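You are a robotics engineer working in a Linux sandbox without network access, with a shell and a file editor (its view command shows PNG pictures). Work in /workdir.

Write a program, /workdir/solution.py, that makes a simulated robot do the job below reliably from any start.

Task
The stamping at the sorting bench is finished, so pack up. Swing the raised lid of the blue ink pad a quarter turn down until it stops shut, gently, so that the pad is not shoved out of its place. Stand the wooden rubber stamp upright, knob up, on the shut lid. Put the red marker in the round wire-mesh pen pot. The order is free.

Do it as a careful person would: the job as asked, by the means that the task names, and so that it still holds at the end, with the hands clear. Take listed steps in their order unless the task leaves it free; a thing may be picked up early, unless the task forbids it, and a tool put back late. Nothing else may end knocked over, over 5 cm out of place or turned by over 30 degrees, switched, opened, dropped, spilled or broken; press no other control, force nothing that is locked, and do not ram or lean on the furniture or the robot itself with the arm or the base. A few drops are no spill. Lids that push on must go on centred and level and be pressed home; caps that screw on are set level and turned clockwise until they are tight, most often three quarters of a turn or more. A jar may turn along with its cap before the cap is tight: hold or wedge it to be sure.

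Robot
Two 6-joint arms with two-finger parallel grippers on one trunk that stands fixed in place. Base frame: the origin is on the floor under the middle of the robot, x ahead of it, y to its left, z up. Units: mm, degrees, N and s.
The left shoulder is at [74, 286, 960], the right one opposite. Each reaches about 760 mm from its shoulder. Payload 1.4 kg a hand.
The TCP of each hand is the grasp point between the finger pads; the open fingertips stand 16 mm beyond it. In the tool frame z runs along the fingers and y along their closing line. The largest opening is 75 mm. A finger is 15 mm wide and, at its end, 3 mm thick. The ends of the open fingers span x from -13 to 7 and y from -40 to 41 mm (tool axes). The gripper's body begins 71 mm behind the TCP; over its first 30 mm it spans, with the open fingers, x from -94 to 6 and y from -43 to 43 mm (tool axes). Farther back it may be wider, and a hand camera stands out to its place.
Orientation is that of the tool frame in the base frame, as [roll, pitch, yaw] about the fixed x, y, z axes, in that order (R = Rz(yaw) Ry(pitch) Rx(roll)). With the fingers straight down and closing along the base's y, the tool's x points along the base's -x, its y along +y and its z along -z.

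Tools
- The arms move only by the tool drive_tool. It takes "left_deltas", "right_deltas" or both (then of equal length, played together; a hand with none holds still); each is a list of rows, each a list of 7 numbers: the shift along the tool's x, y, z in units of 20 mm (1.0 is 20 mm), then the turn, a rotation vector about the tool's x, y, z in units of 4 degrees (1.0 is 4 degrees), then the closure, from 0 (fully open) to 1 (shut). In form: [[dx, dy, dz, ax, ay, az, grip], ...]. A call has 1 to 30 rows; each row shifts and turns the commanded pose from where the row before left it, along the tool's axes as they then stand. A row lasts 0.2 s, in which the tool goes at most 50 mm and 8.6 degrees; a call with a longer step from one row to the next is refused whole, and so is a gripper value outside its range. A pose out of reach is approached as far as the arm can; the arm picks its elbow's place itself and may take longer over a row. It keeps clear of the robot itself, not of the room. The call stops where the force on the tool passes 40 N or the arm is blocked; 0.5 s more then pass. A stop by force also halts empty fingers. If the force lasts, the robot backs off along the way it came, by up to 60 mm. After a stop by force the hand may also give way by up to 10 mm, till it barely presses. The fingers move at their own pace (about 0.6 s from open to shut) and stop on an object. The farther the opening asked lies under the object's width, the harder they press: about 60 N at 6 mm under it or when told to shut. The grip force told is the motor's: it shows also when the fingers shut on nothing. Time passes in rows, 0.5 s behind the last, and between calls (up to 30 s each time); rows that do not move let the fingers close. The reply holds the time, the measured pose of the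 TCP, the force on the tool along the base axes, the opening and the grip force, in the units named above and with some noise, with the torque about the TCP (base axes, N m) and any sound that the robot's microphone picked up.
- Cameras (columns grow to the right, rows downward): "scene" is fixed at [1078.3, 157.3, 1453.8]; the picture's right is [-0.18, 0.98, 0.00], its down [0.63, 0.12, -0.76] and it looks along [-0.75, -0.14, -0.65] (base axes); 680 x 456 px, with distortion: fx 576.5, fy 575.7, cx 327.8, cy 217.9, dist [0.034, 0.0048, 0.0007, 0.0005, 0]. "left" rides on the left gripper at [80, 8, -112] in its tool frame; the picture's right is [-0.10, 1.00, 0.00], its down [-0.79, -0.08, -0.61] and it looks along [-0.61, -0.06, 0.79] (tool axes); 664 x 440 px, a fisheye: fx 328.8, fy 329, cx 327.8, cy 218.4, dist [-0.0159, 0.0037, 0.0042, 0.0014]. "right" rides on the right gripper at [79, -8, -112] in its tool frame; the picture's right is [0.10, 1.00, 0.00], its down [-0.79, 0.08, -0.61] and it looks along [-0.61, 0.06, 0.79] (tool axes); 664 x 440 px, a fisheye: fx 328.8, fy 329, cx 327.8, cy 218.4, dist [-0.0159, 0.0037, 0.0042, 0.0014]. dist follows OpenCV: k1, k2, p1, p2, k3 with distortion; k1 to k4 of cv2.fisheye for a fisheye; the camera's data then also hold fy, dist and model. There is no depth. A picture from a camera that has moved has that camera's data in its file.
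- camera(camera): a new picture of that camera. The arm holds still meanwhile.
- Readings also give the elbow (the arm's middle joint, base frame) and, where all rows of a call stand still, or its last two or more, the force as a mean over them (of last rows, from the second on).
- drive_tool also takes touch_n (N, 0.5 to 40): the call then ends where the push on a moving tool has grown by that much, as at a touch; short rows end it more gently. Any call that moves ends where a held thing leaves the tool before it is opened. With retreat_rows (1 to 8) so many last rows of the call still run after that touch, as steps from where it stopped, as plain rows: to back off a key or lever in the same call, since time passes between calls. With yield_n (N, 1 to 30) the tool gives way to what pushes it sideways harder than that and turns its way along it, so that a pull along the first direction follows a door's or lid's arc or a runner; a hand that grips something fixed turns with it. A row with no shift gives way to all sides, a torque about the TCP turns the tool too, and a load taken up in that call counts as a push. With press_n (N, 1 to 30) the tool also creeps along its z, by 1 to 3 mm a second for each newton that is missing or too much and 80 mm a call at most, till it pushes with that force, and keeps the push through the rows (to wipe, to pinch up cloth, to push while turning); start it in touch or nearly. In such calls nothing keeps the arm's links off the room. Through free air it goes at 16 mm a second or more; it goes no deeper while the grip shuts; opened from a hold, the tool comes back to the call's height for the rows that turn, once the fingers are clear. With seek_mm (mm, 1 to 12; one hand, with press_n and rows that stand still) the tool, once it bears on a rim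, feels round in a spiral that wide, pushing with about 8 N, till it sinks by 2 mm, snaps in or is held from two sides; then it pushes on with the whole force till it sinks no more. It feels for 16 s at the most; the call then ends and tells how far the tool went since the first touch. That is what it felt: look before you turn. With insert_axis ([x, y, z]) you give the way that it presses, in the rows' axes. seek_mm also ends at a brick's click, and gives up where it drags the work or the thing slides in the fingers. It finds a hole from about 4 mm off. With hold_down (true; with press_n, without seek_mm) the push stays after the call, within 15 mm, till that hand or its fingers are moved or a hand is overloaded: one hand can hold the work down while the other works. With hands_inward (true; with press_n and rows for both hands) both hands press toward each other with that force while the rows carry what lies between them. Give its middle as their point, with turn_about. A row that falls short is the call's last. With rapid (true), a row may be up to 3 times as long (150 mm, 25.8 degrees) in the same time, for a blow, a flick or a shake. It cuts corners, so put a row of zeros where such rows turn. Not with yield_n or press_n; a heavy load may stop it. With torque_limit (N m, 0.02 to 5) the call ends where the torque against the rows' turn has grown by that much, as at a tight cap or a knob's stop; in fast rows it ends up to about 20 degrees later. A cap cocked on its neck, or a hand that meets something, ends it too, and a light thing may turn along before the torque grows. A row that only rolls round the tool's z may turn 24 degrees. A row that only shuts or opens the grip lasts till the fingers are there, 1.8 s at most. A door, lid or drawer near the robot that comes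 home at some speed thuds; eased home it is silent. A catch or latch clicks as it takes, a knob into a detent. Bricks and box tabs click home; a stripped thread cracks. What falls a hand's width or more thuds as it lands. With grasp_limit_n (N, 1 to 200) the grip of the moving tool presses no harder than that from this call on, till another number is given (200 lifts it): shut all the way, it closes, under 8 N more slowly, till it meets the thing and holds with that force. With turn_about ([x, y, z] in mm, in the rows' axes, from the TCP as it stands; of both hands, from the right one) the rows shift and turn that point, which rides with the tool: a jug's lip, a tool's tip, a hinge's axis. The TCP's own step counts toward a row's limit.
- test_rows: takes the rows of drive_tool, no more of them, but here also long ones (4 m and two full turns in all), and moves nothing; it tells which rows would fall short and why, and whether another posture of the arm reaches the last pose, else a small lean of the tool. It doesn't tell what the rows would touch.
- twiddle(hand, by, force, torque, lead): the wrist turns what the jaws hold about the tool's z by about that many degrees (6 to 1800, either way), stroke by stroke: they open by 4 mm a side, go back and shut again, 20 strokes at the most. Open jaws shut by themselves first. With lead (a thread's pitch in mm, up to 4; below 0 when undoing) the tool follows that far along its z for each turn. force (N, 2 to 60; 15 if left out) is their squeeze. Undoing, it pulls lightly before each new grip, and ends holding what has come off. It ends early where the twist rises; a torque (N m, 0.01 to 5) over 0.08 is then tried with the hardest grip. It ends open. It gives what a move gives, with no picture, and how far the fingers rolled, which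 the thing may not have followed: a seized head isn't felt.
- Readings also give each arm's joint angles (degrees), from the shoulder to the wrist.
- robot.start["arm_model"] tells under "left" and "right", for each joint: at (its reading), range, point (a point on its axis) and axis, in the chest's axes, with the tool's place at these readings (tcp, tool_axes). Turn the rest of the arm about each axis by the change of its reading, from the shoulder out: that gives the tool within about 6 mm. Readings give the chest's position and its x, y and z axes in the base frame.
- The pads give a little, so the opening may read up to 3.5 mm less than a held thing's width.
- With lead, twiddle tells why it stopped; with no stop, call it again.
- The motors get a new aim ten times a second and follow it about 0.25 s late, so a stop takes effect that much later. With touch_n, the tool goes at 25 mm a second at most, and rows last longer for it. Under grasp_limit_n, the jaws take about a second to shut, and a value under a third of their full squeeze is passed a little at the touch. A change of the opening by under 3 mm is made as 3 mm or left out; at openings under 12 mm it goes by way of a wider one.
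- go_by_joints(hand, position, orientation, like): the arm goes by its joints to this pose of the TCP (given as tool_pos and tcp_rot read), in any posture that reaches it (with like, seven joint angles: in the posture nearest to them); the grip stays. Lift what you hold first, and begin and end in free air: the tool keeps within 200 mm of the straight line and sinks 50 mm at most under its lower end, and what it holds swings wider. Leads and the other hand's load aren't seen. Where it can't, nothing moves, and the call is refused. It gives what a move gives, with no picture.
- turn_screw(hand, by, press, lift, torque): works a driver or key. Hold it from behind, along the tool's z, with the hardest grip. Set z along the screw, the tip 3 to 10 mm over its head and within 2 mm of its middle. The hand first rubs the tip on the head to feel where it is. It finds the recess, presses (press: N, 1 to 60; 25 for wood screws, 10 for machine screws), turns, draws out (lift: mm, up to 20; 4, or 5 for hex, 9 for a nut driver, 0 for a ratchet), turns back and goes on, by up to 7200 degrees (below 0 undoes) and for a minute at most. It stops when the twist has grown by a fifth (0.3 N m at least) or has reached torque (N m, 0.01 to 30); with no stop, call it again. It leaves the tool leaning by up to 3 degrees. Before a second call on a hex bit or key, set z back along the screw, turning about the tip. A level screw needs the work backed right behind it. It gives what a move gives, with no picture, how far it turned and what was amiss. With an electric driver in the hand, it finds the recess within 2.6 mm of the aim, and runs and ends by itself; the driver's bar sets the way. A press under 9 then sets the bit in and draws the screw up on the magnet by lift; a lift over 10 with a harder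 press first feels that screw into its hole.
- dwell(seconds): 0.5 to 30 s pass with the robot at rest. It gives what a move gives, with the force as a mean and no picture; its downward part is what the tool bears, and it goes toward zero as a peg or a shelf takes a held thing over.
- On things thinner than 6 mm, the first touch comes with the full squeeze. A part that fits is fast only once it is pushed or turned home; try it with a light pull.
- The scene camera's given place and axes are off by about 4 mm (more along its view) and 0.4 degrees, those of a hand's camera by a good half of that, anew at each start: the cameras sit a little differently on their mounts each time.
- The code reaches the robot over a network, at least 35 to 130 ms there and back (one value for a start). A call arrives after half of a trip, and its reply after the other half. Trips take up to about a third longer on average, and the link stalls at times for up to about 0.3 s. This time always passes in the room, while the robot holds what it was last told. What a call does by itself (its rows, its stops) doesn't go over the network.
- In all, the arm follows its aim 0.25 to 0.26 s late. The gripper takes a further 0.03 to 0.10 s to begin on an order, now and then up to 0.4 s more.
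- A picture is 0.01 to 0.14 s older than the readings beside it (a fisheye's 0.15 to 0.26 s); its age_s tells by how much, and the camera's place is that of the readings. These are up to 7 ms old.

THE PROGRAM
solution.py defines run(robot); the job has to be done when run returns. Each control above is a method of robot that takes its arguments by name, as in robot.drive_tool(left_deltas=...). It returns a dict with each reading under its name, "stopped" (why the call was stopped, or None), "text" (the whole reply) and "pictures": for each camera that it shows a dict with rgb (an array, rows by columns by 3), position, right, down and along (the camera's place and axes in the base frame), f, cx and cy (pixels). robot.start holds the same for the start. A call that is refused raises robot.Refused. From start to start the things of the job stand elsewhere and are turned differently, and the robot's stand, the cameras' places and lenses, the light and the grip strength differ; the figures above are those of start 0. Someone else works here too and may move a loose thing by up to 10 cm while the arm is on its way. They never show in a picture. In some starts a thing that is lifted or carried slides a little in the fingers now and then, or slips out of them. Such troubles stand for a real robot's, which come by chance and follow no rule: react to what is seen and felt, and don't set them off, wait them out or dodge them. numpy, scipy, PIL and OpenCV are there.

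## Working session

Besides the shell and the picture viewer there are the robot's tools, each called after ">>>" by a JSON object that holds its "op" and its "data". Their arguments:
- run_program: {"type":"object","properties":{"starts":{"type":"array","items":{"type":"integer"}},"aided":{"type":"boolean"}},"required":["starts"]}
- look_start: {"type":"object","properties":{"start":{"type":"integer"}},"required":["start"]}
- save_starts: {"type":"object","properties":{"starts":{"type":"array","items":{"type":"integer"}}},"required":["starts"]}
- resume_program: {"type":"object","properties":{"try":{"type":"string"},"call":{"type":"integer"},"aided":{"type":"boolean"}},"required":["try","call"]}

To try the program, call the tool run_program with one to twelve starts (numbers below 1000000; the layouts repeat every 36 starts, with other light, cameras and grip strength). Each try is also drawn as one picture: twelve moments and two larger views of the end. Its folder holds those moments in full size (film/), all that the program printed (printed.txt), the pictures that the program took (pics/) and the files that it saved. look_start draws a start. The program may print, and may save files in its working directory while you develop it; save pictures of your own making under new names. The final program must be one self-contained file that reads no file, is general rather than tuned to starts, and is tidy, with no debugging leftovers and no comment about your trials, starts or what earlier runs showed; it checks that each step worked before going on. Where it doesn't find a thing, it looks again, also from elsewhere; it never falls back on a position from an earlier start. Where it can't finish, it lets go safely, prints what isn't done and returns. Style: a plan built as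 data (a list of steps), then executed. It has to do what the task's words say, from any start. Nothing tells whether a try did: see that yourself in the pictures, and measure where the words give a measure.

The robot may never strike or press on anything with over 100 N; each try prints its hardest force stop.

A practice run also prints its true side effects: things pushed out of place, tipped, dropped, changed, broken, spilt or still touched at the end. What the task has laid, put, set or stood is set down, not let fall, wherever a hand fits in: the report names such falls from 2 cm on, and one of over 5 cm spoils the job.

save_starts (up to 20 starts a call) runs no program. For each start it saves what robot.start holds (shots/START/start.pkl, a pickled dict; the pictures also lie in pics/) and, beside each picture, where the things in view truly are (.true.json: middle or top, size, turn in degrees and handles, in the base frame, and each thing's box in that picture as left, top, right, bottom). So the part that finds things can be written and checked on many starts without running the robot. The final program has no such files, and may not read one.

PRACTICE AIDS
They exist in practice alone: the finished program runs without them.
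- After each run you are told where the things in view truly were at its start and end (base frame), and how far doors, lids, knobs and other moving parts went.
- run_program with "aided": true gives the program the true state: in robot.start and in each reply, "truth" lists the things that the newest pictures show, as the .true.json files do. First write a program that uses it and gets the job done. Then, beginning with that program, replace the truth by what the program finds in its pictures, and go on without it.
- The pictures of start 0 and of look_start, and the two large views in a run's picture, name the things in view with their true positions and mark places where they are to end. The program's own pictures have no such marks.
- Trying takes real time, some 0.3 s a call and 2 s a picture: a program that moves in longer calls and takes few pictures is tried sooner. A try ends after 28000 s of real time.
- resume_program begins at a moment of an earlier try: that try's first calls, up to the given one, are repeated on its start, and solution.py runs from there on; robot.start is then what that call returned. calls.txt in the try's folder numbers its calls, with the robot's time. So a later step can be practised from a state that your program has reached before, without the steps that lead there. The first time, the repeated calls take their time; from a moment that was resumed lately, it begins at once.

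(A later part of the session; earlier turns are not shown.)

```bash
cd /workdir; cat src/f_job.py
```

```text
# ---------------------------------------------------------------- the job

class Job:
    def __init__(self, robot):
        self.robot, self.things, self.missed = robot, Things(), {}
        self.forms = {shape.name: [shape] for shape in (OPEN_PAD, POT, MARKER, STAMP)}
        self.arms = [Arm(robot, side) for side in ("left", "right")]
        self.arm, self.pad_place = self.arms[0], None

    # ---- moving about

    def planner(self):
        """For the working arm, which also has to mind the other one unless that is parked."""
        others = [ball for arm in self.arms if arm is not self.arm and not arm.parked for ball in arm.balls()]
        return Planner(self.arm, self.things, others)

    def travel(self, target, opening=OPEN):
        arm = self.arm
        opening, speed = (arm.opening, 22) if arm.load else (opening, 35)
        if opening < arm.opening:
            arm.grip(opening, 3)
        arm.follow(arm.as_read(self.planner().route(target, max(opening, arm.width))), speed, opening)

    def retire(self, arm):
        self.arm = arm
        self.withdraw()
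        self.travel(arm.home, arm.opening)

    def park(self):
        """Both arms go home. Where one is stuck, the other makes room first."""
        for arm in 2 * sorted(self.arms, key=lambda arm: arm is not self.arm):
            if not arm.parked:
                self.do([(Job.retire, arm)])
        if not all(arm.parked for arm in self.arms):
            raise Setback("the hands are not clear of the bench")

    def take_turn(self, arm):
        """Only one arm at a time is over the bench."""
        if not all(other.parked for other in self.arms if other is not arm):
            self.park()
        self.arm = arm

    def withdraw(self):
        """Straight up, until hand and load are clear of everything."""
        arm = self.arm
        if arm.pressing:
            arm.relax()
        poses = arm.pose.shifted(np.outer(range(0, 161, 20), Z))
        costs = self.planner().strain(poses, arm.width if arm.load else OPEN, (), arm.load)
        rise = np.argmin(np.maximum(costs + BARRED * (poses.at[:, 2] < BENCH_Z + 120), 4))
        if rise:
            arm.line(poses[rise].shifted(12 * Z), 12)

    def face(self, name, near):
        """Go to where, close to a pose, the hand's camera sees a thing well."""
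        self.travel(*cheapest([self.planner().vantage(near, self.things[name])], f"see the {name}"))

    def overlook(self, thing, height, swing=0):
        """Take either empty hand to where it looks down on a thing."""
        plans = []
        for arm, pitch in product(self.arms, (0, 20, 40)):
            near = Pose([*thing.place[:2], BENCH_Z + height], hand_axes(heading_of(thing.place - arm.base) + swing, pitch))
            cost, pose = Planner(arm, self.things).vantage(near, thing)
            plans.append((cost + pitch / 30 + 3 * (arm is not self.arm), arm, pose))
        arm, pose = cheapest(plans, f"see the {thing.shape.name}")
        self.take_turn(arm)
        self.travel(pose)

    # ---- looking

    def view(self, arm=None):
        """A picture from the scene camera or a hand's. The hand's also shows how its load sits."""
        camera = arm.side if arm else "scene"
        picture = self.robot.camera(camera=camera)["pictures"][camera]
        view = View(picture)
        if arm:
            arm.reading = view.camera @ arm.camera.inverse()
            view.mount(arm)
            view.blind = arm.lens(arm.width).blind
            if arm.load:
                arm.load = arm.load._replace(pose=view.find_held(arm.load.shape, arm.pose, arm.load.grasped))
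                view.blind = arm.lens(arm.width, arm.load).blind
        for other in self.arms:
            if other is not arm:
                view.hide_balls(other.balls())
        return view

    def glance(self, but=None):
        """Note which things the scene camera plainly sees to have been moved, and tell their names."""
        view, moved = self.view(), []
        for name, old in self.things.items():
            new = name != but and view.find_again(old, [old.shape])
            if new and np.linalg.norm(new.place - old.place) > 35:
                if view.share_seen(old.shape, old.pose) > 0.7 or view.share_seen(new.shape, new.pose) > 0.9:
                    self.things[name] = new
                    moved.append(name)
        return moved

    def locate(self, *names):
        """Find the things whose places are not known: by the scene camera where it is sure, else by a search."""
        lost = [name for name in names if name not in self.things]
        if not lost:
            self.glance()
            return
        self.park()
        view = self.view()
        guesses = {name: view.find_any(self.forms[name], 400 * X, 750) for name in lost}
        for name, found in guesses.items():
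            if found and found[0].score > 1.2 and not (name in self.missed and found[0].matches(self.missed[name], 40)):
                self.things[name] = found[0]
        for name in lost:
            if name not in self.things:
                self.search(name, guesses[name])

    def search(self, name, guesses):
        """Look from above at the likely places, until two pictures from different sides agree on the thing."""
        places = [*guesses[:1], *filter(None, [self.missed.get(name)]), *self.things.values(), *guesses[1:4]]
        for swing in (0, 35, -35) * 3:
            if not places:
                break
            near = places.pop(0)
            if self.do([(Job.overlook, near, 190, swing)]):
                for found in self.view(self.arm).find_any(self.forms[name], near.place, 260)[:1]:
                    if found.score > 1 and any(found.matches(guess, 35) for guess in guesses):
                        self.things[name] = found
                        return
                    if found.score > 1:
                        guesses, places = [found, *guesses], [found, *places]

    def look(self, name, forms=None):
        """Find a thing anew with the working hand's camera, and learn from it how the hand is held."""
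        self.glance(but=name)
        old, view = self.things[name], self.view(self.arm)
        new = view.find_again(old, forms or self.forms[name])
        if new is None or new.score < 0.65:
            self.lose(name)
        self.things[name] = new
        if new.shape is not old.shape:
            raise Setback(f"the {name} is not as it was thought to be")
        self.arm.learn(new)
        view.mount(self.arm)
        return view

    def confirm(self, name):
        """A further look from where the hand is. The thing may be hidden or hard to make out from there."""
        if moved := self.glance(but=name):
            raise Setback(f"the {moved[0]} has been moved")
        view, old = self.view(self.arm), self.things[name]
        new, in_sight = view.find_again(old, [old.shape]), view.share_seen(old.shape, old.pose) > 0.55
        if new and not new.matches(old):
            self.things[name] = new
            raise Setback(f"the {name} has been moved")
        if in_sight and not new and view.edge_evidence(old.shape, old.pose, 4) < 0.62:
            self.lose(name)
        if in_sight and new and new.score > 0.9 + np.linalg.norm(turn_vector(new.tilt)) / 8:
            self.things[name] = new
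            self.arm.learn(new)

    def lose(self, name):
        self.missed[name] = self.things.pop(name)
        raise Setback(f"the {name} is not where it was")

    # ---- handling

    def approach(self, name, grasp, opening):
        """Bring the open fingers round a thing, and see on the way that it stays where it is."""
        arm = self.arm
        self.travel(grasp().shifted(50 * Z), opening)
        self.confirm(name)
        arm.settle(grasp().shifted(27 * Z), 3)
        self.confirm(name)
        if grasp().at[2] - tip_depth(grasp().axes) > BENCH_Z + 5:
            arm.settle(grasp().shifted(14 * Z), 2)
            arm.settle(grasp(), 2)
        elif not -12 < arm.lower(grasp(), 12) < 12:
            raise Setback(f"the fingertips did not find the bench beside the {name}")

    def raise_lid(self):
        """A lid that has fallen flat open offers nothing to push on, so it is first stood up."""
        self.forms[Pad.name], pad = PAD_FORMS, self.things[Pad.name]
        if pad.shape is FLAT_PAD:
            self.pad_place = self.pad_place or pad.pose
            self.lead_pad(Planner.raise_lid)

    def restore_pad(self):
        """A pad that was swivelled for that is put back as it lay."""
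        for _ in range(3 if self.pad_place else 0):
            pad = self.things[Pad.name]
            if pad.shape is OPEN_PAD and separation(pad.pose, self.pad_place) > 15:
                self.attempt([(Job.lead_pad, lambda planner: planner.move_pad(self.pad_place))])

    def lead_pad(self, plan):
        """Pinch the lid lightly and lead it along a planned way, at the end of which it stands."""
        way, _, _, arm = cheapest([(*plan(Planner(arm, self.things)), arm) for arm in self.arms], "take hold of the lid")
        self.take_turn(arm)

        def path():
            return self.things[Pad.name].pose @ way

        self.face(Pad.name, path()[0].shifted(100 * Z))
        self.look(Pad.name)
        way, opening, goal = cheapest([plan(self.planner())], "take hold of the lid")
        self.approach(Pad.name, lambda: path()[0], opening)
        try:
            arm.grip(0.0, 1, grasp_limit_n=1)
            if not 1 < arm.width < 12:
                raise Setback(f"the grip on the lid is {arm.width} mm wide")
            arm.follow(arm.aim_for(path().shifted(arm.pose.at - path()[0].at)), 8)
            self.things[Pad.name] = Sighting(OPEN_PAD, self.things[Pad.name].pose @ goal)
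        finally:
            arm.grip(opening - 10, 1)
            arm.grip(opening - 10, 0, grasp_limit_n=200)
            arm.line(arm.pose.backed(40), 8)
        self.withdraw()

    def shut_lid(self):
        """Draw the shut fingertips slowly over the hinge from behind the lid, then feel that it lies on the pad."""
        if self.things[Pad.name].shape is not OPEN_PAD:
            return
        axes, arm = cheapest([(*Planner(arm, self.things).push(), arm) for arm in self.arms], "reach the lid")
        self.take_turn(arm)

        def arc():
            return push_path(self.things[Pad.name].pose, axes, np.linspace(PUSH_START, 12, 24))

        self.face(Pad.name, arc()[0].shifted(90 * Z))
        self.look(Pad.name)
        axes, = cheapest([self.planner().push()], "reach the lid")
        self.face(Pad.name, arc()[0].shifted(55 * Z))
        self.confirm(Pad.name)
        self.travel(arc()[0].shifted(50 * Z), 0.0)
        self.confirm(Pad.name)
        arm.settle(arc()[0], 3)
        self.confirm(Pad.name)
        arm.follow(arm.aim_for(arc()), 5)
        pad = self.things[Pad.name] = self.things[Pad.name]._replace(shape=SHUT_PAD)
        arm.lower(push_path(pad.pose, axes, [0])[0], 12)
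        arm.line(arm.pose.shifted(60 * Z))

    def bring_near(self, errand):
        """Where neither hand can take a thing straight to its goal, first lay it somewhere better."""
        def least_cost(things):
            return min(Planner(arm, things).carry(errand)[0] for arm in self.arms)

        if least_cost(self.things) < BARRED:
            return
        origin = self.things[errand.name]
        goals, entries, cost = on_bench(self.things, origin, self.things[errand.target].place)
        cost += [least_cost(Things({**self.things, errand.name: origin._replace(pose=goal)})) for goal in goals]
        relay = errand._replace(target=BENCH, goals=lambda things: (goals, entries, cost))
        self.pick(relay)
        self.set_down(relay)
        self.locate(errand.name)

    def pick(self, errand):
        name = errand.name
        choice, arm = cheapest([(*Planner(arm, self.things).carry(errand), arm) for arm in self.arms], f"take the {name}")
        self.take_turn(arm)

        def grasp():
            return errand.grasps(self.things[name].pose)[0][choice]

        self.face(name, grasp().shifted(100 * Z))
        self.look(name)
        choice, = cheapest([self.planner().carry(errand)], f"take the {name}")
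        self.approach(name, grasp, errand.wide)
        held = grasp().inverse() @ self.things[name].pose
        self.confirm(name)
        arm.grip(0.0, 6)
        origin = self.missed[name] = self.things.pop(name)
        self.forms[name] = errand.forms
        if not errand.width[0] < arm.width < errand.width[1]:
            arm.grip(errand.wide, 4)
            raise Setback(f"the grip on the {name} is {arm.width} mm wide")
        arm.load = Load(origin, held, held)
        arm.line(arm.pose.shifted(60 * Z), 10)

    def set_down(self, errand):
        arm, what = self.arm, f"set the {errand.name} down"

        def hand(stage):
            return errand.goals(self.things)[stage][choice] @ arm.load.pose.inverse()

        self.glance()
        choice, = cheapest([self.planner().set_down(errand, arm.load)], what)
        if errand.target != BENCH:
            self.face(errand.target, hand(ENTRY))
            self.look(errand.target)
            choice, = cheapest([self.planner().set_down(errand, arm.load, as_held=True)], what)
        self.travel(hand(ENTRY))
        if errand.target != BENCH:
            self.confirm(errand.target)
        arm.settle(hand(ENTRY), 4)
        if not -18 < arm.lower(hand(GOAL), 18) < 18:
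            raise Setback(f"the {errand.name} did not come to rest at the right height")
        if errand.target != BENCH:
            self.confirm(errand.target)
        self.let_go(errand.free)

    def let_go(self, opening):
        arm = self.arm
        arm.load = None
        arm.grip(arm.width + 3, 2)
        arm.grip(opening, 5)
        arm.line(arm.pose.backed(50), 10)
        arm.line(arm.pose.shifted(50 * Z), 20)

    def deliver(self):
        """Try once more to take the load where it belongs."""
        if self.arm.load:
            self.set_down(ERRANDS[self.arm.load.shape.name])

    def put_back(self):
        """Free the hand: set its load down on the bench, best where it lay."""
        if self.arm.load:
            origin = self.arm.load.origin
            goals = on_bench(self.things, origin, origin.place)
            self.set_down(ERRANDS[origin.shape.name]._replace(target=BENCH, goals=lambda things: goals))

    def put_down_here(self):
        """The last resort to free the hand: straight down until something bears the load."""
        arm = self.arm
        if arm.load:
            try:
                arm.lower(arm.pose.shifted((BENCH_Z - arm.pose.at[2]) * Z), 0)
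            finally:
                self.let_go(arm.width + 25)

    # ---- checking

    def check_lid(self):
        """From above, the lid's bright top shows where the felt was. Once shut, it stays so."""
        self.locate(Pad.name)
        self.overlook(self.things[Pad.name], 130)
        view = self.view(self.arm)
        pad = view.find_again(self.things[Pad.name], PAD_FORMS)
        if pad is None:
            self.lose(Pad.name)
        self.things[Pad.name] = pad
        if pad.shape is not SHUT_PAD or pad.score < 1.1:
            raise Setback("the lid is not seen to be shut")
        self.forms[Pad.name] = [SHUT_PAD]

    def require_shut_lid(self):
        if self.things[Pad.name].shape is not SHUT_PAD:
            raise Setback("the lid is not shut")

    def check_marker(self):
        """Its red barrel shows in the pot's mouth, and it is not lying beside the pot."""
        for swing in (0, 40, -40) * (Marker.name not in self.things):
            self.things[Pot.name], self.forms[Pot.name] = self.things[Pot.name]._replace(shape=FULL_POT), [FULL_POT]
            self.overlook(self.things[Pot.name], 225, swing)
            view, pot = self.look(Pot.name), self.things[Pot.name]
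            if any(lying.score > 1 and not lying.overlaps(pot) for lying in view.find(MARKER, pot.place, 190)):
                break
            if view.area(RED, pot.pose.outer(ring(Pot.RADIUS, Pot.HEIGHT, 10)[0])) > 100:
                return
        self.things[Pot.name], self.forms[Pot.name] = self.things[Pot.name]._replace(shape=POT), [POT]
        raise Setback("the marker is not in the pot")

    def check_stamp(self):
        """It stands upright, well inside the lid's edges."""
        for swing in (0, 40) * (Stamp.name not in self.things):
            pad = self.things[Pad.name]
            self.overlook(Sighting(STAMP_ON_LID, pad.pose @ STAMP_ON_LID.rest), 160, swing)
            view = self.view(self.arm)
            for stamp in view.find_any([STAMP_ON_LID, *STAMP_TO_LID.forms[1:]], pad.place, 130)[:1]:
                if stamp.shape is STAMP_ON_LID and stamp.score > 1:
                    view.hide_balls(carried(stamp.pose, Stamp.balls))
                    pad = view.find_again(pad, [SHUT_PAD])
                    if pad and np.all(abs(pad.pose.inner(stamp.pose.at)[:2]) < [32, 22]):
                        self.things[Stamp.name], self.things[Pad.name] = stamp, pad
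                        return
        raise Setback("the stamp is not standing on the lid")

    # ---- running a list of actions

    def do(self, actions):
        """Whether all actions went through."""
        try:
            for action, *arguments in actions:
                action(self, *arguments)
        except (Setback, self.robot.Refused) as setback:
            print(f"setback: {setback}")
            return False
        return True

    def attempt(self, actions):
        """The same, but after a setback the hand is left empty and clear."""
        if self.do(actions):
            return True
        self.arm.axes_at_setbacks.append(self.arm.pose.axes)
        any(self.do(recovery) for recovery in RECOVERIES)
        return False


# ---------------------------------------------------------------- the plan

Step = namedtuple("Step", "title actions checks")
TRIES = 7
PLAN = [
    Step("shut the lid of the ink pad",
         actions=[(Job.locate, Pad.name, Pot.name, Marker.name, Stamp.name),
                  (Job.raise_lid,),
                  (Job.restore_pad,),
                  (Job.shut_lid,)],
         checks=[(Job.check_lid,)]),
    Step("put the marker in the pen pot",
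         actions=[(Job.locate, Pot.name, Marker.name),
                  (Job.bring_near, MARKER_TO_POT),
                  (Job.pick, MARKER_TO_POT),
                  (Job.set_down, MARKER_TO_POT)],
         checks=[(Job.check_marker,)]),
    Step("stand the stamp on the shut lid",
         actions=[(Job.locate, Pad.name, Stamp.name),
                  (Job.require_shut_lid,),
                  (Job.bring_near, STAMP_TO_LID),
                  (Job.pick, STAMP_TO_LID),
                  (Job.set_down, STAMP_TO_LID)],
         checks=[(Job.check_stamp,)]),
]
RECOVERIES = 2 * [[(Job.withdraw,), (Job.deliver,)]] + 3 * [[(Job.withdraw,), (Job.put_back,)]] + [[(Job.put_down_here,)]]


def run(robot):
    job, undone = Job(robot), []
    for step in PLAN:
        for _ in range(TRIES):
            job.attempt(step.actions)
            if job.attempt(step.checks):
                break
        else:
            undone.append(step.title)
    any(job.attempt([(Job.park,)]) for _ in range(3))
    print(f"Not done: {'; '.join(undone)}." if undone else "All done.")
```

```bash
cd /workdir; cat src/c_view.py
```

```text
# ---------------------------------------------------------------- finding things in a picture

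class Sighting(namedtuple("Sighting", "shape pose score tilt sag", defaults=(1.0, np.eye(3), 0.0))):
    """Where a thing was seen and how well, and how much the hand that saw it was tilted and too low."""

    @property
    def place(self):
        return self.pose.outer(self.shape.key_spot)

    def offset(self, other):
        """How far apart two sightings are; a turn counts as far as it moves the thing's ends."""
        yaw, period = turn_vector(self.pose.axes @ other.pose.axes.T)[2], 360 if self.shape.yaws[-1] > 180 else 180
        turned = abs((yaw + period / 2) % period - period / 2) * (len(self.shape.yaws) > 1)
        return np.linalg.norm(self.place - other.place) + np.radians(turned) * self.shape.span

    def matches(self, other, within=25):
        return self.shape is other.shape and self.offset(other) < within

    def turned_like(self, other):
        """A thing that looks the same after a half turn is taken to face the way it did before."""
        flip = self.shape.yaws[-1] < 180 and self.pose.axes[:, 0] @ other.pose.axes[:, 0] < 0
        return self._replace(pose=self.pose @ Pose(np.zeros(3), turn(Z, 180 * flip)))

    def overlaps(self, other):
        middles = other.pose.inner(self.pose.outer(self.shape.balls[:, :3]))
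        return other.shape.solids[0].distance(middles).min() <= 0


def camera_pose(picture):
    axes = np.column_stack([picture["right"], picture["down"], picture["along"]])
    return Pose(picture["position"], Rotation.from_matrix(axes).as_matrix())


def colour_maps(rgb):
    r, g, b = cv2.split(cv2.GaussianBlur(rgb, (0, 0), 0.8))
    warm, light = (r - b) / (r + b + 10), (r + g + b) / 3
    redness = (r - g) / (r + g + 10)
    cloth = abs(warm + 0.42) <= max(0.2, np.percentile(abs(warm + 0.42), 2))
    blueness, glow = warm / np.median(warm[cloth]), np.log2((light + 1) / np.median(light[cloth] + 1))
    tin, red = ramp(-warm, -0.1, 0.0), ramp(redness, 0.08, 0.2) * ramp((g - b) / (r + 10), 0.2, 0.1)
    return [ramp(warm, 0.05, 0.15) * ramp(redness, -0.03, 0.01) * ramp(redness, 0.36, 0.26) * ramp(g - b, 0, 6) * ramp(r, 45, 75),
            red * ramp(warm, 0.03, 0.14),
            red,
            ramp(light, 60, 110) * ramp(abs(warm), 0.25, 0.15),
            ramp(abs(warm), 0.26, 0.14) * ramp(light, 150, 115) * ramp(redness, 0.2, 0.1),
            tin,
            tin * (0.3 + 0.7 * ramp(blueness, 0.75, 0.55) * ramp(glow + 1.5 * blueness, 1.5, 1.2)),
            tin * (0.3 + 0.7 * ramp(blueness, 0.03, 0.15) * ramp(glow + 0.8 * blueness, 0.85, 1.1)),
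            np.full_like(light, 0.65),
            ramp(-warm, 0.04, 0.14)]


def edge_maps(rgb, cloth):
    """For each direction, how much each pixel lies on a straight edge, measured against the cloth's own mottle."""
    smooth = cv2.GaussianBlur(np.sqrt(rgb + 10), (0, 0), 0.7)
    gx, gy = cv2.Scharr(smooth, -1, 1, 0), cv2.Scharr(smooth, -1, 0, 1)
    mottle = np.vstack([gx[cloth], gy[cloth]]) if cloth.sum() > 2000 else gx.reshape(-1, 3)
    size = np.linalg.norm(mottle, axis=1)
    mottle = mottle[size <= np.percentile(size, 85)]
    spread = mottle.T @ mottle / len(mottle)
    whiten = np.linalg.inv(np.linalg.cholesky(spread + (0.03 * np.trace(spread) + 1e-6) * np.eye(3))).astype(np.float32)
    gx, gy = gx @ whiten.T, gy @ whiten.T
    v, u = np.mgrid[-6:7, -6:7]
    maps = []
    for angle in np.arange(EDGE_BINS) * np.pi / EDGE_BINS:
        c, s = float(np.cos(angle)), float(np.sin(angle))
        line = np.exp(-(u * c + v * s) ** 2 / 18 - (v * c - u * s) ** 2 / 0.4).astype(np.float32)
        line /= line.sum()
        across = np.square(cv2.filter2D(gy * c - gx * s, -1, line)) @ np.ones(3, np.float32)
        along = cv2.filter2D(np.square(gx * c + gy * s) @ np.ones(3, np.float32), -1, line)
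        maps.append(across / (cv2.dilate(across, np.ones((3, 3))) + 2 * along + 6))
    return maps


class Lens:
    """A camera at a pose, and the parts of its picture in which it can't see the bench."""

    def __init__(self, picture, camera):
        self.picture, self.camera = picture, camera
        self.blind = np.ones(picture["rgb"].shape[:2], bool)
        self.blind[2:-2, 2:-2] = False
        if picture["model"] == "fisheye":
            v, u = np.indices(self.blind.shape)
            self.blind |= np.hypot(u - picture["cx"], v - picture["cy"]) > 1.04 * picture["f"]

    def project(self, points):
        p = self.picture
        x, y, z = np.moveaxis(self.camera.inner(points).astype(np.float32), -1, 0)
        k = [float(value) for value in p["dist"]]
        if p["model"] == "fisheye":
            radius = np.sqrt(x * x + y * y) + 1e-6
            angle = np.arctan2(radius, z)
            s = angle * angle
            scale = angle * (1 + s * (k[0] + s * (k[1] + s * (k[2] + s * k[3])))) / radius
            x, y = x * scale, y * scale
        else:
            z = np.maximum(z, 1)
            x, y = np.clip(x / z, -2, 2), np.clip(y / z, -2, 2)
            s = x * x + y * y
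            scale = 1 + s * (k[0] + s * (k[1] + s * k[4]))
            x, y = (x * scale + 2 * k[2] * x * y + k[3] * (s + 2 * x * x),
                    y * scale + 2 * k[3] * x * y + k[2] * (s + 2 * y * y))
        return p["cx"] + p["f"] * x, p["cy"] + p["fy"] * y

    def pixels(self, points):
        u, v = self.project(points)
        height, width = self.blind.shape
        return np.clip(v + 0.5, 0, height - 1).astype(int), np.clip(u + 0.5, 0, width - 1).astype(int)

    def pixels_per_mm(self, point):
        return self.picture["f"] / np.linalg.norm(point - self.camera.at)

    def sees(self, points):
        return ~self.blind[self.pixels(points)]

    def hull_mask(self, points):
        corners = cv2.convexHull(np.column_stack(self.project(points)).astype(np.int32))
        return cv2.fillConvexPoly(np.zeros(self.blind.shape, np.uint8), corners, 1) > 0

    def hide_hulls(self, hulls):
        for points in hulls:
            self.blind |= self.hull_mask(points)

    def hide_balls(self, balls):
        mask = np.zeros(self.blind.shape, np.uint8)
        for ball, u, v in zip(balls, *self.project(balls[:, :3])):
            if self.camera.inner(ball[:3])[2] > ball[3]:
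                cv2.circle(mask, (int(u), int(v)), int(ball[3] * self.pixels_per_mm(ball[:3])), 1, -1)
        self.blind |= mask > 0


class View(Lens):
    """A picture with the evidence for edges and colours in it."""
    UNSEEN, NO_EVIDENCE = np.array([0.2] * EDGE_BINS + [0.8] * len(COLOURS)), 0.2 * 0.8 ** 2

    def __init__(self, picture):
        super().__init__(picture, camera_pose(picture))
        self.tcp, self.likeliest = None, np.zeros(6)
        rgb = np.asarray(picture["rgb"], np.float32)
        colours = colour_maps(rgb)
        self.maps = np.stack(edge_maps(rgb, colours[-1] > 0.9) + colours)

    def mount(self, arm):
        """Put the camera where the hand is believed to be. Fits will lean back a little toward the plain reading."""
        self.camera, self.tcp = arm.pose @ arm.camera, arm.pose.at
        self.likeliest = 0.35 * np.array([0, 0, 0, *turn_vector(arm.tilt)[:2], -arm.sag])

    def evidence(self, reach):
        """The maps with each edge spread over so many pixels to either side, and neutral where the camera is blind."""
        maps, reach = self.maps.copy(), round(reach)
        maps[:, self.blind] = self.UNSEEN[:, None]
        for edges in maps[:EDGE_BINS * (reach > 0)]:
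            disc = cv2.getStructuringElement(cv2.MORPH_ELLIPSE, (2 * reach + 1,) * 2)
            edges[:] = cv2.GaussianBlur(cv2.dilate(edges, disc), (0, 0), reach / 2)
        return maps

    def share_seen(self, shape, pose):
        outline = pose.outer(shape.template(pose.inner(self.camera.at), 6).points)
        return np.mean(self.sees(outline) & ~CROSSBEAM.covers(self.camera.at, outline, False))

    def area(self, colour, outline):
        """About how many square millimetres of a colour show within an outline."""
        return self.maps[colour][self.hull_mask(outline) & ~self.blind].sum() / self.pixels_per_mm(outline.mean(0)) ** 2

    def scorer(self, shape, pose, step, maps):
        """A function that rates poses near this one: the mean edge evidence, scaled down where colours are amiss."""
        template = shape.template(pose.inner(self.camera.at), step)
        u0, v0 = self.project(pose.outer(template.points))
        u1, v1 = self.project(pose.outer(template.points + template.tangents))
        bins = np.rint(np.arctan2(v1 - v0, u1 - u0) * EDGE_BINS / np.pi).astype(int) % EDGE_BINS
        weights = np.hypot(u1 - u0, v1 - v0)
        points, layers = np.vstack([template.points, template.spots]), np.concatenate([bins, template.colours])

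        def rate(poses):
            values = maps[(layers, *self.pixels(poses.outer(points)))]
            return values[:, :len(bins)] @ weights / weights.sum() * values[:, len(bins):].mean(1) ** 2

        return rate

    def candidates(self, shape, middle, radius, count):
        """The best few distinct (x, y, yaw) on a coarse grid, for the thing at rest."""
        line = np.arange(-radius, radius + 1, 5.0)
        spots = np.stack(np.meshgrid(middle[0] + line, middle[1] + line, [BENCH_Z]), -1).reshape(-1, 3)
        key = self.pixels(spots + shape.rest.outer(shape.key_spot))
        coloured = cv2.dilate(self.maps[shape.key_colour] * ~self.blind, np.ones((5, 5)))[key] > 0.5
        distances = np.hypot(*(spots - middle)[:, :2].T)
        spots = spots[(coloured | (distances < 20)) & (distances <= radius) & within_reach(spots)]
        if not len(spots):
            return []
        scale = self.pixels_per_mm(np.median(spots, axis=0))
        maps = self.evidence(3 * scale)
        tiles = np.floor(spots[:, :2] * scale / (0.25 * self.picture["f"])) @ [1, 1000]
        scores = np.zeros((len(spots), len(shape.yaws)))
        for tile, (i, yaw) in product(np.unique(tiles), enumerate(shape.yaws)):
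            poses = Pose(spots[tiles == tile], turn(Z, yaw)) @ shape.rest
            scores[tiles == tile, i] = self.scorer(shape, Pose(poses.at.mean(0), poses.axes[0]), 12, maps)(poses)
        best = []
        while len(best) < count and scores.max() > 0.05:
            i, j = np.unravel_index(scores.argmax(), scores.shape)
            best.append((*spots[i, :2], shape.yaws[j]))
            alike = np.cos(np.radians(shape.yaws - shape.yaws[j])) > 0.9
            scores[np.ix_(np.linalg.norm(spots - spots[i], axis=1) < 11, alike)] = 0
        return best

    def fit(self, shape, poses_of, spread, doubt, reaches, likeliest=0.0):
        """Climb to the best parameters by the cross-entropy method; doubt is each one's prior deviation.
        The score is 0 for no evidence at all, and 1 for a fair match of the part that is in sight."""
        random = np.random.default_rng(0)
        mean, root = np.zeros(len(spread)), np.diag(spread)
        for maps in reaches:
            rate = self.scorer(shape, poses_of(mean[None])[0], 3.5, maps)
            for _ in range(6):
                tries = mean + random.normal(size=(90, len(mean))) @ root
                unlikely = 0.006 * np.square((tries - likeliest) / doubt).sum(1)
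                elite = tries[np.argsort(rate(poses_of(tries)) - unlikely)[-14:]]
                root = np.linalg.cholesky(0.5 * root.T @ root + 0.5 * (elite - mean).T @ (elite - mean) / len(elite)).T
                mean = elite.mean(0)
        poses = poses_of(mean[None])
        share = max(self.share_seen(shape, poses[0]), 0.65)
        return mean, float(rate(poses)[0] - self.NO_EVIDENCE) / (shape.fair - self.NO_EVIDENCE) / share

    def refine(self, shape, x, y, yaw, reaches):
        """Fit the thing at rest. A hand's camera is not quite where it is read, so its tilt and height are fitted too."""
        eye, pivot = self.camera.at, shape.rest.outer(shape.key_spot)[2] * Z
        tcp, loose = (eye, 0.05) if self.tcp is None else (self.tcp, 1.0)

        def frames(p):
            tilt = Rotation.from_rotvec(p[:, 3:5] @ [X, Y], degrees=True).as_matrix()
            up, sight = tilt[:, :, 2], np.array([x, y, BENCH_Z]) + pivot + p[:, :2] @ [X, Y] - eye
            depth = (up @ (tcp - eye) - (tcp[2] - BENCH_Z - pivot[2] - p[:, 5])) / np.sum(up * sight, axis=1)
            return tilt, Pose(eye + depth[:, None] * sight - tilt @ pivot, tilt @ turn(Z, yaw + p[:, 2])) @ shape.rest

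        best, score = self.fit(shape, lambda p: frames(p)[1], [3, 3, 4, 2 * loose, 2 * loose, 3 * loose],
                               [99, 99, 99, 3 * loose, 3 * loose, 5 * loose], reaches, self.likeliest)
        tilt, pose = (item[0] for item in frames(best[None]))
        if shape is FLAT_PAD and score > 0.5:
            score *= 0.5 + 0.5 * ramp(self.edge_evidence(FlatLid(), pose, 1.0), 0.35, 0.5)
        return Sighting(shape, Pose(tcp + (pose.at - tcp) @ tilt - best[5] * Z, tilt.T @ pose.axes), score, tilt.T, best[5])

    def find(self, shape, middle, radius, *guesses):
        """Sightings of the thing within a radius of a place, the best first."""
        candidates = [*guesses, *self.candidates(shape, np.array(middle, float), radius, 6 if radius < 200 else 9)]
        if not candidates:
            return []
        scale = self.pixels_per_mm(np.array([*candidates[0][:2], BENCH_Z]))
        reaches = [self.evidence(mm * scale) for mm in (2.5, 1.0, 0)]
        return sorted((self.refine(shape, *candidate, reaches) for candidate in candidates), key=lambda found: -found.score)

    def find_any(self, shapes, middle, radius, *guesses):
        """The same for any of several forms. The lid of a flat pad is not to be taken for a shut pad."""
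        found = [new for shape in shapes for new in self.find(shape, middle, radius, *guesses)]
        lids = [new.pose.outer(Pad.WIDTH * Y) for new in found if new.shape is FLAT_PAD and new.score > 0.9]
        found = [new for new in found if not (new.shape is SHUT_PAD and any(np.linalg.norm(new.place - lid) < 90 for lid in lids))]
        return sorted(found, key=lambda new: -new.score)

    def find_again(self, old, shapes):
        """The best sighting near an earlier one, or None. It takes less to believe that the thing has stayed."""
        guess = (*old.place[:2], turn_vector(old.pose.axes @ old.shape.rest.axes.T)[2])
        found = [new.turned_like(old) for new in self.find_any(shapes, old.place, 130, guess)]
        found = [new for new in found if new.score > (0.35 if new.matches(old) else 1)]
        merits = [new.score + 0.3 if new.offset(old) < 25 else new.score * self.share_seen(new.shape, new.pose) for new in found]
        return found[np.argmax(merits)] if found else None

    def edge_evidence(self, shape, pose, within):
        """How well a thing's edges show within so many mm, whatever glare does to its colours."""
        maps = self.evidence(min(within * self.pixels_per_mm(pose.outer(shape.key_spot)), 14))
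        maps[EDGE_BINS:] = 1
        return self.scorer(shape, pose, 3.5, maps)(pose[None])[0]

    def find_held_marker(self, hand, grasped):
        """The marker stays in the plane between the fingers, where each of a fan of sight lines
        meets its white end, its red barrel or neither. That tells its pose even when it points at the camera."""
        eye, bearings = hand.inner(self.camera.at), np.arange(-56, -1, 0.25)
        fan = eye * [1, 0, 1] + 175 * turn(Y, bearings) @ Z + np.outer(range(-8, 9, 2), Y)[:, None]
        white, red = (self.maps[colour][self.pixels(hand.outer(fan))].max(0) for colour in (WHITE, SHADED_RED))
        swing, slide, shift = grid(np.arange(-69, 70, 1.5), range(-18, 19, 3), np.arange(-4.5, 5, 1.5))
        pivot, along = grasped.outer(grasped.inner(10 * Z)[2] * Z), grasped.axes[:, 2]
        poses = Pose(pivot, turn(Y, swing)) @ grasped.shifted(np.outer(slide, along) + np.outer(shift, np.cross(Y, along)) - pivot)
        ends, flank = np.array([0, *Marker.BARREL, Marker.LENGTH]), (Marker.RADIUS - 0.5) * np.cross(Y, poses.axes[..., 2])
        x, _, z = np.moveaxis(poses.outer(np.outer(ends, Z))[:, :, None] + np.stack([flank, -flank], 1)[:, None] - eye, -1, 0)
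        corners = np.degrees(np.arctan2(x, z))
        corners = np.concatenate([corners[:, :-1], corners[:, 1:]], -1)
        met = (corners.min(-1, keepdims=True) < bearings) & (bearings < corners.max(-1, keepdims=True))
        level = poses.inverse().outer(eye)[:, 2:]
        nearest = np.where(met, abs(level - np.clip(level, ends[:-1], ends[1:]))[..., None], np.inf).argmin(1)
        evidence = (met[:, 0] & (nearest == 0)) @ (1.3 * white - 1) + (nearest == 1) @ (1.6 * red - 0.6)
        return poses[np.argmax(evidence - abs(swing) / 12 - np.square(slide / 6) - np.square(shift / 2.5))]

    def find_held(self, shape, hand, grasped):
        """The pose in the hand of a thing that may have slid or swung between the fingers since it was grasped."""
        if shape is MARKER:
            return self.find_held_marker(hand, grasped)
        reaches = [self.evidence(reach) for reach in (9, 3, 0)]
        for maps in reaches:
            maps[CLOTH] = 1
        doubt = np.array([4, 2, 5, 2, 10, 2])

        def slid(p):
            return Pose(p[:, :3], Rotation.from_rotvec(p[:, 3:], degrees=True).as_matrix()) @ grasped

        unmoved = self.fit(shape, lambda p: hand @ slid(p), np.ones(6), np.full(6, 2), reaches[1:])[1]
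        fits = [self.fit(shape, lambda p: hand @ slid(p), doubt * boldness, doubt, reaches) for boldness in (0.5, 1, 2)]
        score, best = max(((score - 0.04 * np.square(p / doubt).sum(), p) for p, score in fits), key=lambda fit: fit[0])
        return slid(best[None])[0] if score > max(unmoved + 0.25, 0.9) else grasped


def within_reach(points):
    sideways = abs(points[..., 1]) - 300
    return (np.hypot(points[..., 0] - 60, sideways) < 760) & (points[..., 0] > -50)
```

```bash
cd /workdir; cat src/e_plan.py
```

```text
# ---------------------------------------------------------------- planning

BENCH, BARRED = "bench", 1000.0
CLUTTER_HEIGHT, ROUTE_LIFTS = 70.0, (0, 25, 55, 95, 150)
ROBOT_FRONT = np.array([450 * Y, -450 * Y, 250 * X])
PUSH_RADIUS, PUSH_START = 52.0, OPEN_PAD.lid_angle + 42
RAISE_ANGLES = np.linspace(180, 80, 19)
# Places on a flat lid's low walls (x, y in the pad's frame), each wall's heading, and how far it will pivot in a pinch.
LID_WALLS = np.array([[-34, 106, 0, 11], [0, 106, 0, 11], [34, 106, 0, 11], [-53.5, 82, 90, 0], [53.5, 82, 90, 0]])
GOAL, ENTRY = 0, 1


class Things(dict):
    """The last sighting of each thing, by name."""

    def __missing__(self, name):
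        raise Setback(f"the {name} was not found")


class Area:
    """The convex hull of points, seen from above."""

    def __init__(self, points):
        self.edges = ConvexHull(np.vstack(points)[:, :2]).equations

    def beyond(self, points):
        return (points[..., :2] @ self.edges[:, :2].T + self.edges[:, 2]).max(-1)


def heading_of(direction):
    return np.degrees(np.arctan2(direction[1], direction[0]))


def tip_depth(axes):
    """How far the fingertips reach below the TCP."""
    return -(axes[..., 2, :] @ (FINGERTIP * [1, 0, 1]).T).min(-1)


def tips_at(points, axes):
    """Tool poses with the fingertips' ends over the points, and their lowest corners level with them."""
    return Pose(points - axes @ [0, 0, 16.0] * [1, 1, 0] + tip_depth(axes)[..., None] * Z, axes)


def stances(bearing):
    """The choices for the tool's axes where only the fingertips matter, and a cost for each."""
    swing, pitch, roll = grid(range(-60, 61, 20), range(0, 61, 10), range(-90, 91, 30))
    return hand_axes(bearing + swing, pitch, roll), np.square(pitch / 45) + np.square(swing / 120) + np.square(roll / 120)


def cheapest(plans, what):
    """The first item of each plan is its cost."""
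    plan = min(plans, key=lambda plan: plan[0], default=[np.inf])
    if plan[0] >= BARRED:
        raise Setback(f"there is no free way to {what}")
    return plan[1:]


class Planner:
    """Rates an arm's poses by how near they come to its joints' ends, to the things around and to what has failed."""

    def __init__(self, arm, things, other_arm=()):
        self.arm, self.things = arm, things
        self.robot = TRUNK + [Ball(ball[:3], ball[3] + 8) for ball in other_arm]
        seen = [*things.values(), arm.load.origin] if arm.load else things.values()
        corners = [thing.place + (thing.shape.span + 40) * turn(Z, range(0, 360, 45)) @ X for thing in seen]
        self.among_things, self.uncluttered = Area(corners or [ROBOT_FRONT]), Area([*corners, ROBOT_FRONT])

    def clearance(self, balls, but=()):
        points = balls[..., :3]
        gaps = [solid.distance(points) for solid in self.robot]
        if BENCH not in but:
            gaps.append(points[..., 2] - BENCH_Z)
        for name, thing in self.things.items():
            if name not in but:
                gaps += [solid.distance(thing.pose.inner(points)) for solid in thing.shape.solids]
        return (np.min(gaps, axis=0) - balls[..., 3]).min(-1)

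    def trespass(self, balls):
        """How deep balls dip into the clutter that may stand beyond the things of the job."""
        depths = np.minimum(self.uncluttered.beyond(balls), BENCH_Z + CLUTTER_HEIGHT - balls[..., 2])
        return np.maximum(depths + balls[..., 3], 0).max(-1)

    def strain(self, poses, opening, touching=(), load=None):
        """A cost for each pose, BARRED or more where it won't do. Only fingertips and load may near what is named."""
        angles, slack = self.arm.linkage.inverse(self.arm.as_read(poses))
        cost, able = np.square(np.maximum(16 - slack, 0) / 7) + BARRED * (slack < 1.5), slack > -1
        cost[~able] += BARRED
        failures = sum(np.linalg.norm(poses.axes - axes, axis=(-2, -1)) < 0.45 for axes in self.arm.axes_at_setbacks)
        cost += np.maximum(failures - 1, 0)
        if not able.any():
            return cost
        hand, links = self.arm.linkage.balls(angles[able], opening)
        held = (load.shape.name,) if load else ()
        gaps = [self.clearance(hand[:, :2 * TIP_BALLS], (*touching, *held)), self.clearance(hand[:, 2 * TIP_BALLS:], held),
                self.clearance(links[:, 4:], held),
                np.linalg.norm(links[..., :3] - hand[:, -1:, :3], axis=-1).min(-1) - links[0, 0, 3] - hand[0, -1, 3]]
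        if load:
            burden = carried(poses[able], load.balls)
            gaps.append(self.clearance(burden, (*touching, *held)))
            cost[able] += np.square(np.maximum(self.among_things.beyond(burden.mean(1)) + 30, 0) / 30)
        gaps = np.array(gaps)
        cost[able] += np.square(np.maximum(28 - gaps, 0) / 12).sum(0) + BARRED * (gaps.min(0) < 1)
        cost[able] += np.square(self.trespass(hand) / 15)
        return cost

    def route(self, end, opening):
        """A fine path to a pose: straight or by the joints, as low as is safe."""
        start, linkage, shares = self.arm.pose, self.arm.linkage, np.linspace(0, 1, 25)
        options = []
        for rise, fall, by_joints in product(ROUTE_LIFTS, ROUTE_LIFTS, (False, True)):
            a, b = start.shifted(rise * Z), end.shifted(fall * Z)
            ends = linkage.inverse(Pose.join(a, b))[0]
            across = linkage.forward(ends[0] + np.outer(shares, ends[1] - ends[0]))[0] if by_joints else a.toward(b, shares)
            path = Pose.join(start.toward(a, shares[:-1:4]), across, b.toward(end, shares[4::4]))
            costs = self.strain(path, opening, (), self.arm.load)
            gone, left = (separation(path, pose) for pose in (start, end))
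            excess = costs - np.maximum(costs[0] * (gone < 90), costs[-1] * (left < 12))
            if abs(np.diff(linkage.inverse(path)[0], axis=0)).max() < 25:
                options.append((2 * excess.max() + (rise + fall) / 60 + 0.4 * by_joints, path))
        return cheapest(options, f"move the {self.arm.side} hand")[0]

    def vantage(self, near, thing):
        """The cost and the pose, close to the one given and with its axes, from which the hand sees a thing best."""
        x, y, z = grid(np.arange(-140, 141, 20), np.arange(-140, 141, 20), np.arange(0, 121, 20))
        opening = self.arm.width if self.arm.load else OPEN
        poses, lens = near.shifted(np.column_stack([x, y, z])), self.arm.lens(opening, self.arm.load)
        lens.blind = cv2.dilate(lens.blind.astype(np.uint8), np.ones((31, 31))) > 0
        outline = thing.pose.outer(thing.shape.template(thing.pose.inner((near @ lens.camera).at), 12).points)
        points = poses.inverse().outer(outline)
        seen = lens.sees(points) & ~CROSSBEAM.covers((poses @ lens.camera).at[:, None], outline, False)
        sight = lens.camera.inner(points.mean(1))
        cost = 8 * (1 - seen.mean(1)) + (np.hypot(x, y) + z) / 100 + 3 * (1 - unit(sight)[:, 2])
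        cost += np.maximum(185 - np.linalg.norm(sight, axis=1), 0) / 25 + np.linalg.norm(poses.at - self.arm.pose.at, axis=1) / 500
        best = np.argsort(cost)[:400]
        cost = cost[best] + self.strain(poses[best], opening, (), self.arm.load)
        return cost.min(), poses[best[cost.argmin()]]

    def without_lid(self):
        return Planner(self.arm, {**self.things, Pad.name: self.things[Pad.name]._replace(shape=SHUT_PAD)})

    def push(self):
        """The cost and the tool's axes of the best way to swing the lid shut."""
        pad = self.things[Pad.name]
        axes, cost = stances(heading_of(pad.place - self.arm.base))
        path = push_path(pad.pose, axes, np.linspace(PUSH_START, 0, 6))
        cost += self.without_lid().strain(path, 0, (Pad.name, BENCH)).max(1) + self.strain(path[:, 0], 0, (Pad.name,))
        cost += self.strain(path[:, 0].shifted(50 * Z), 0)
        flanks = FLANKS @ np.swapaxes(axes, 1, 2)
        overhang = np.max(flanks @ -pad.pose.axes[:, 1] / np.maximum(flanks[..., 2], 1), axis=1)
        cost += 1.5 * np.square(np.maximum(overhang, 0))
        return cost.min(), axes[cost.argmin()]

    def lead(self, paths, cost, opening, lid_angles, goal):
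        """The best of the tool's paths that hold the lid, while the pad is led to a goal in its own frame.
        Its cost, the path, the opening to begin with, and the goal."""
        pad, touching = self.things[Pad.name].pose, (Pad.name, BENCH)
        pads = ORIGIN.toward(goal, np.linspace(0, 1, len(paths.at)))
        paths = pads[:, None] @ paths
        cost = cost + self.strain(pad @ paths[0], opening, touching) + self.strain(pad @ paths[0].shifted(40 * Z), opening)
        cost += self.without_lid().strain(pad @ paths[3::3], 0, touching).max(0)
        swept = [carried(pad @ frames, Pad.balls) for frames in (pads, pads @ with_lid(lid_angles) @ Pose(Pad.WIDTH * Y))]
        gaps = self.clearance(np.hstack(swept), touching)
        return cost.min() + BARRED * (gaps.min() < min(gaps[0] - 1, 4)), paths[:, cost.argmin()], opening, goal

    def raise_lid(self):
        """The best way to stand a flat lid up. Where the wrist couldn't follow it round, the pad swivels meanwhile.
        The path runs a little high, as the hand trails, and bears down at its end to make the wall pivot."""
        paths, cost = raise_paths()
        plans = [self.lead(paths, cost + abs(swivel) / 5, 28.0, RAISE_ANGLES, Pose(np.zeros(3), turn(Z, swivel)))
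                 for swivel in range(-80, 81, 10)]
        cost, path, opening, goal = min(plans, key=lambda plan: plan[0])
        return cost, path.shifted(np.outer(np.interp(RAISE_ANGLES, [90, 115, 170, 180], [-7, 4, 4, 0]), Z)), opening, goal

    def move_pad(self, goal):
        """The best way to lead the pad to a pose, or else half way there, by the top of its upright lid."""
        x, flip, pitch = grid([-30, 0, 30], [0, 180], range(-35, 51, 5))
        pinches = tips_at(np.outer(x, X) + with_lid(80).outer([0, 92, 4]), turn(X, 10) @ hand_axes(flip, pitch))
        paths, cost = pinches.shifted(np.zeros((19, 1, 3))), np.square(pitch / 35) + abs(x) / 30
        goals = ORIGIN.toward(self.things[Pad.name].pose.inverse() @ goal, [1, 0.5])
        return min((self.lead(paths, cost + 30 * i, 50.0, 80, goals[i]) for i in (0, 1)), key=lambda plan: plan[0])

    def set_down(self, errand, load, as_held=False):
        """The cost and the number of the best of an errand's goals for a load, or of those that need little turning."""
        goals, entries, cost = errand.goals(self.things)
        hands = goals @ load.pose.inverse()
        cost = cost + BARRED * (hands.axes[:, 2, 2] > -np.cos(np.radians(errand.lean)))
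        if as_held:
            turns = angle_between(hands, self.arm.pose)
            cost = cost + np.square(turns / 20) + BARRED * (turns > 40)
        cost = cost + self.strain(entries @ load.pose.inverse(), errand.free, (errand.target,), load)
        able = cost < BARRED
        if able.any():
            cost[able] += self.strain(hands[able], errand.free, (errand.target, BENCH), load)
            cost[able] += self.strain(hands[able].backed(45), errand.free, (errand.name,)) / 2
            cost[able] += angle_between(goals[able], load.origin.pose) / 120
        return cost.min(), cost.argmin()

    def carry(self, errand):
        """The cost of the best way to run an errand, and the number of its grasp."""
        thing = self.things[errand.name]
        grasps, cost = errand.grasps(thing.pose)
        cost = cost + self.strain(grasps, errand.wide, (errand.name, BENCH))
        cost += self.strain(grasps.shifted(45 * Z), errand.wide, (errand.name,))
        best = np.inf, 0
        for i in np.argsort(cost)[:120]:
            if cost[i] >= min(best[0] - 1, BARRED):
                break
            held = grasps[i].inverse() @ thing.pose
            best = min(best, (cost[i] + self.set_down(errand, Load(thing, held, held))[0], i))
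        return best


def round_hinge(pad, height, radius, angles):
    """Points on an arc about the hinge's line, at angles that count like the lid's."""
    angles = np.radians(angles)[:, None]
    return pad.outer([0, Pad.HALF_WIDTH, height] + radius * (np.sin(angles) * Z - np.cos(angles) * Y))


def push_path(pad, axes, angles):
    """Tool poses that take the shut fingertips over the back of the lid, for each choice of axes and each angle."""
    return tips_at(round_hinge(pad, Pad.TOP, PUSH_RADIUS, angles), axes[..., None, :, :])


def with_lid(angles):
    """The frame that rides with the lid, in the pad's frame. While the lid lies flat, the two are one."""
    hinge = Pose([0, Pad.HALF_WIDTH, Pad.HINGE_Z])
    return hinge @ Pose(np.zeros(3), turn(X, 180 - np.asarray(angles, float))) @ hinge.inverse()


def raise_paths():
    """Tool poses in the pad's frame that take a pinched wall of the lid round the hinge, and a cost for each path."""
    wall, flip, pitch = grid(range(len(LID_WALLS)), [0, 180], range(-45, 51, 5))
    x, y, heading, pivot = LID_WALLS[wall.astype(int)].T
    pinches = tips_at(np.outer(x, X) + np.outer(y, Y) + Z, hand_axes(heading + flip, pitch))
    tips = with_lid(RAISE_ANGLES).outer(pinches.outer(16 * Z))
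    axes = with_lid(np.maximum(RAISE_ANGLES[:, None], RAISE_ANGLES[-1] + pivot)).axes @ pinches.axes
    return Pose(tips - 16 * axes[..., 2], axes), np.square(pitch / 35)


# The choices for taking a thing: tool poses and a cost for each.

def stamp_grasps(stamp):
    """Round the knob and square to the stem, a little deep; no deeper than the bench lets the fingertips go."""
    heading, pitch = grid(range(0, 360, 15), range(-30, 61, 10))
    axes, knob = hand_axes(heading, pitch), stamp.outer(Stamp.KNOB)
    at = knob + 4 * axes[:, :, 2] + 7 * axes[:, :, 0]
    at[:, 2] = np.maximum(at[:, 2], BENCH_Z + 1 + tip_depth(axes))
    skew = abs(axes[:, :, 1] @ stamp.axes[:, 2])
    return Pose(at, axes), np.square(pitch / 45) + (pitch < 0) + 40 * np.square(skew) + BARRED * (skew > 0.25)


def marker_grasps(marker):
    """Across the barrel near either end, with the fingertips on the bench."""
    along, pitch, flip = grid([24, 34, 44, 78, 112], np.arange(-40, 41, 5), [0, 180])
    axes = hand_axes(heading_of(marker.axes[:, 2]) + flip, pitch)
    at = marker.outer(np.outer(along, Z)) - 11 * axes[:, :, 2]
    at[:, 2] = BENCH_Z + tip_depth(axes)
    return Pose(at, axes), np.square(pitch / 45) + np.minimum(abs(along - 34) / 30, 1)


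# The choices for setting it down: its poses there, those from which it is lowered, and a cost for each.

def on_lid(things):
    """The stamp upright in the middle of the lid, best with its block along the pad."""
    yaw = np.arange(0, 360, 15.0)
    goals = things[Pad.name].pose @ Pose(Pad.TOP * Z, turn(Z, yaw))
    return goals, goals.shifted(25 * Z), 3 * np.square(np.sin(np.radians(yaw)))


def in_pot(things):
    """The marker on the pot's floor, either end down and near upright; it enters by the middle of the rim."""
    lean, bearing, spin, flip = grid([0, 9, 18], range(0, 360, 45), range(0, 360, 15), [0, 1])
    lean, bearing, spin, flip = (column[(lean > 0) | (bearing == 0)] for column in (lean, bearing, spin, flip))
    pot, axes = things[Pot.name].pose.at, turn(Z, bearing) @ turn(Y, lean) @ turn(Z, spin)
    ends = Pose(np.outer(flip, Z) * Marker.LENGTH, turn(X, 180 * flip))
    feet = pot + 4 * Z - axes[:, :, 2] * [1, 1, 0] * Pot.HEIGHT / 2
    return Pose(feet, axes) @ ends, Pose(pot + (Pot.HEIGHT + 24) * Z, axes) @ ends, np.square(lean / 14)


def on_bench(things, origin, near):
    """A thing as it lay but shifted and turned, on the bench between the other things, best near a given place."""
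    places = [origin.place] + [thing.place for name, thing in things.items() if name != origin.shape.name]
    spots = np.array([origin.place] + [(a + b + c) / 3 for a, b, c in combinations_with_replacement(places, 3)]) * [1, 1, 0]
    spot, yaw = grid(range(len(spots)), range(0, 360, 45))
    spots = spots[spot.astype(int)]
    goals = Pose(spots, turn(Z, yaw)) @ origin.pose.shifted(-origin.place * [1, 1, 0])
    return goals, goals.shifted(35 * Z), np.hypot(*(spots - near)[:, :2].T) / 50


# How a thing is taken and where it goes: how far the hand may lean and still see that place, the openings
# to take it and to let it go, its width in the grip, and the ways it may lie once it has been handled.
Errand = namedtuple("Errand", "name grasps target goals lean wide free width forms")
MARKER_TO_POT = Errand(Marker.name, marker_grasps, Pot.name, in_pot, 180, 44.0, 36.0, (8.0, 19.0), [MARKER])
STAMP_TO_LID = Errand(Stamp.name, stamp_grasps, Pad.name, on_lid, 68, 66.0, 56.0, (24.0, 37.0), [STAMP, STAMP_ON_SIDE, STAMP_ON_END])
ERRANDS = {errand.name: errand for errand in (MARKER_TO_POT, STAMP_TO_LID)}
```

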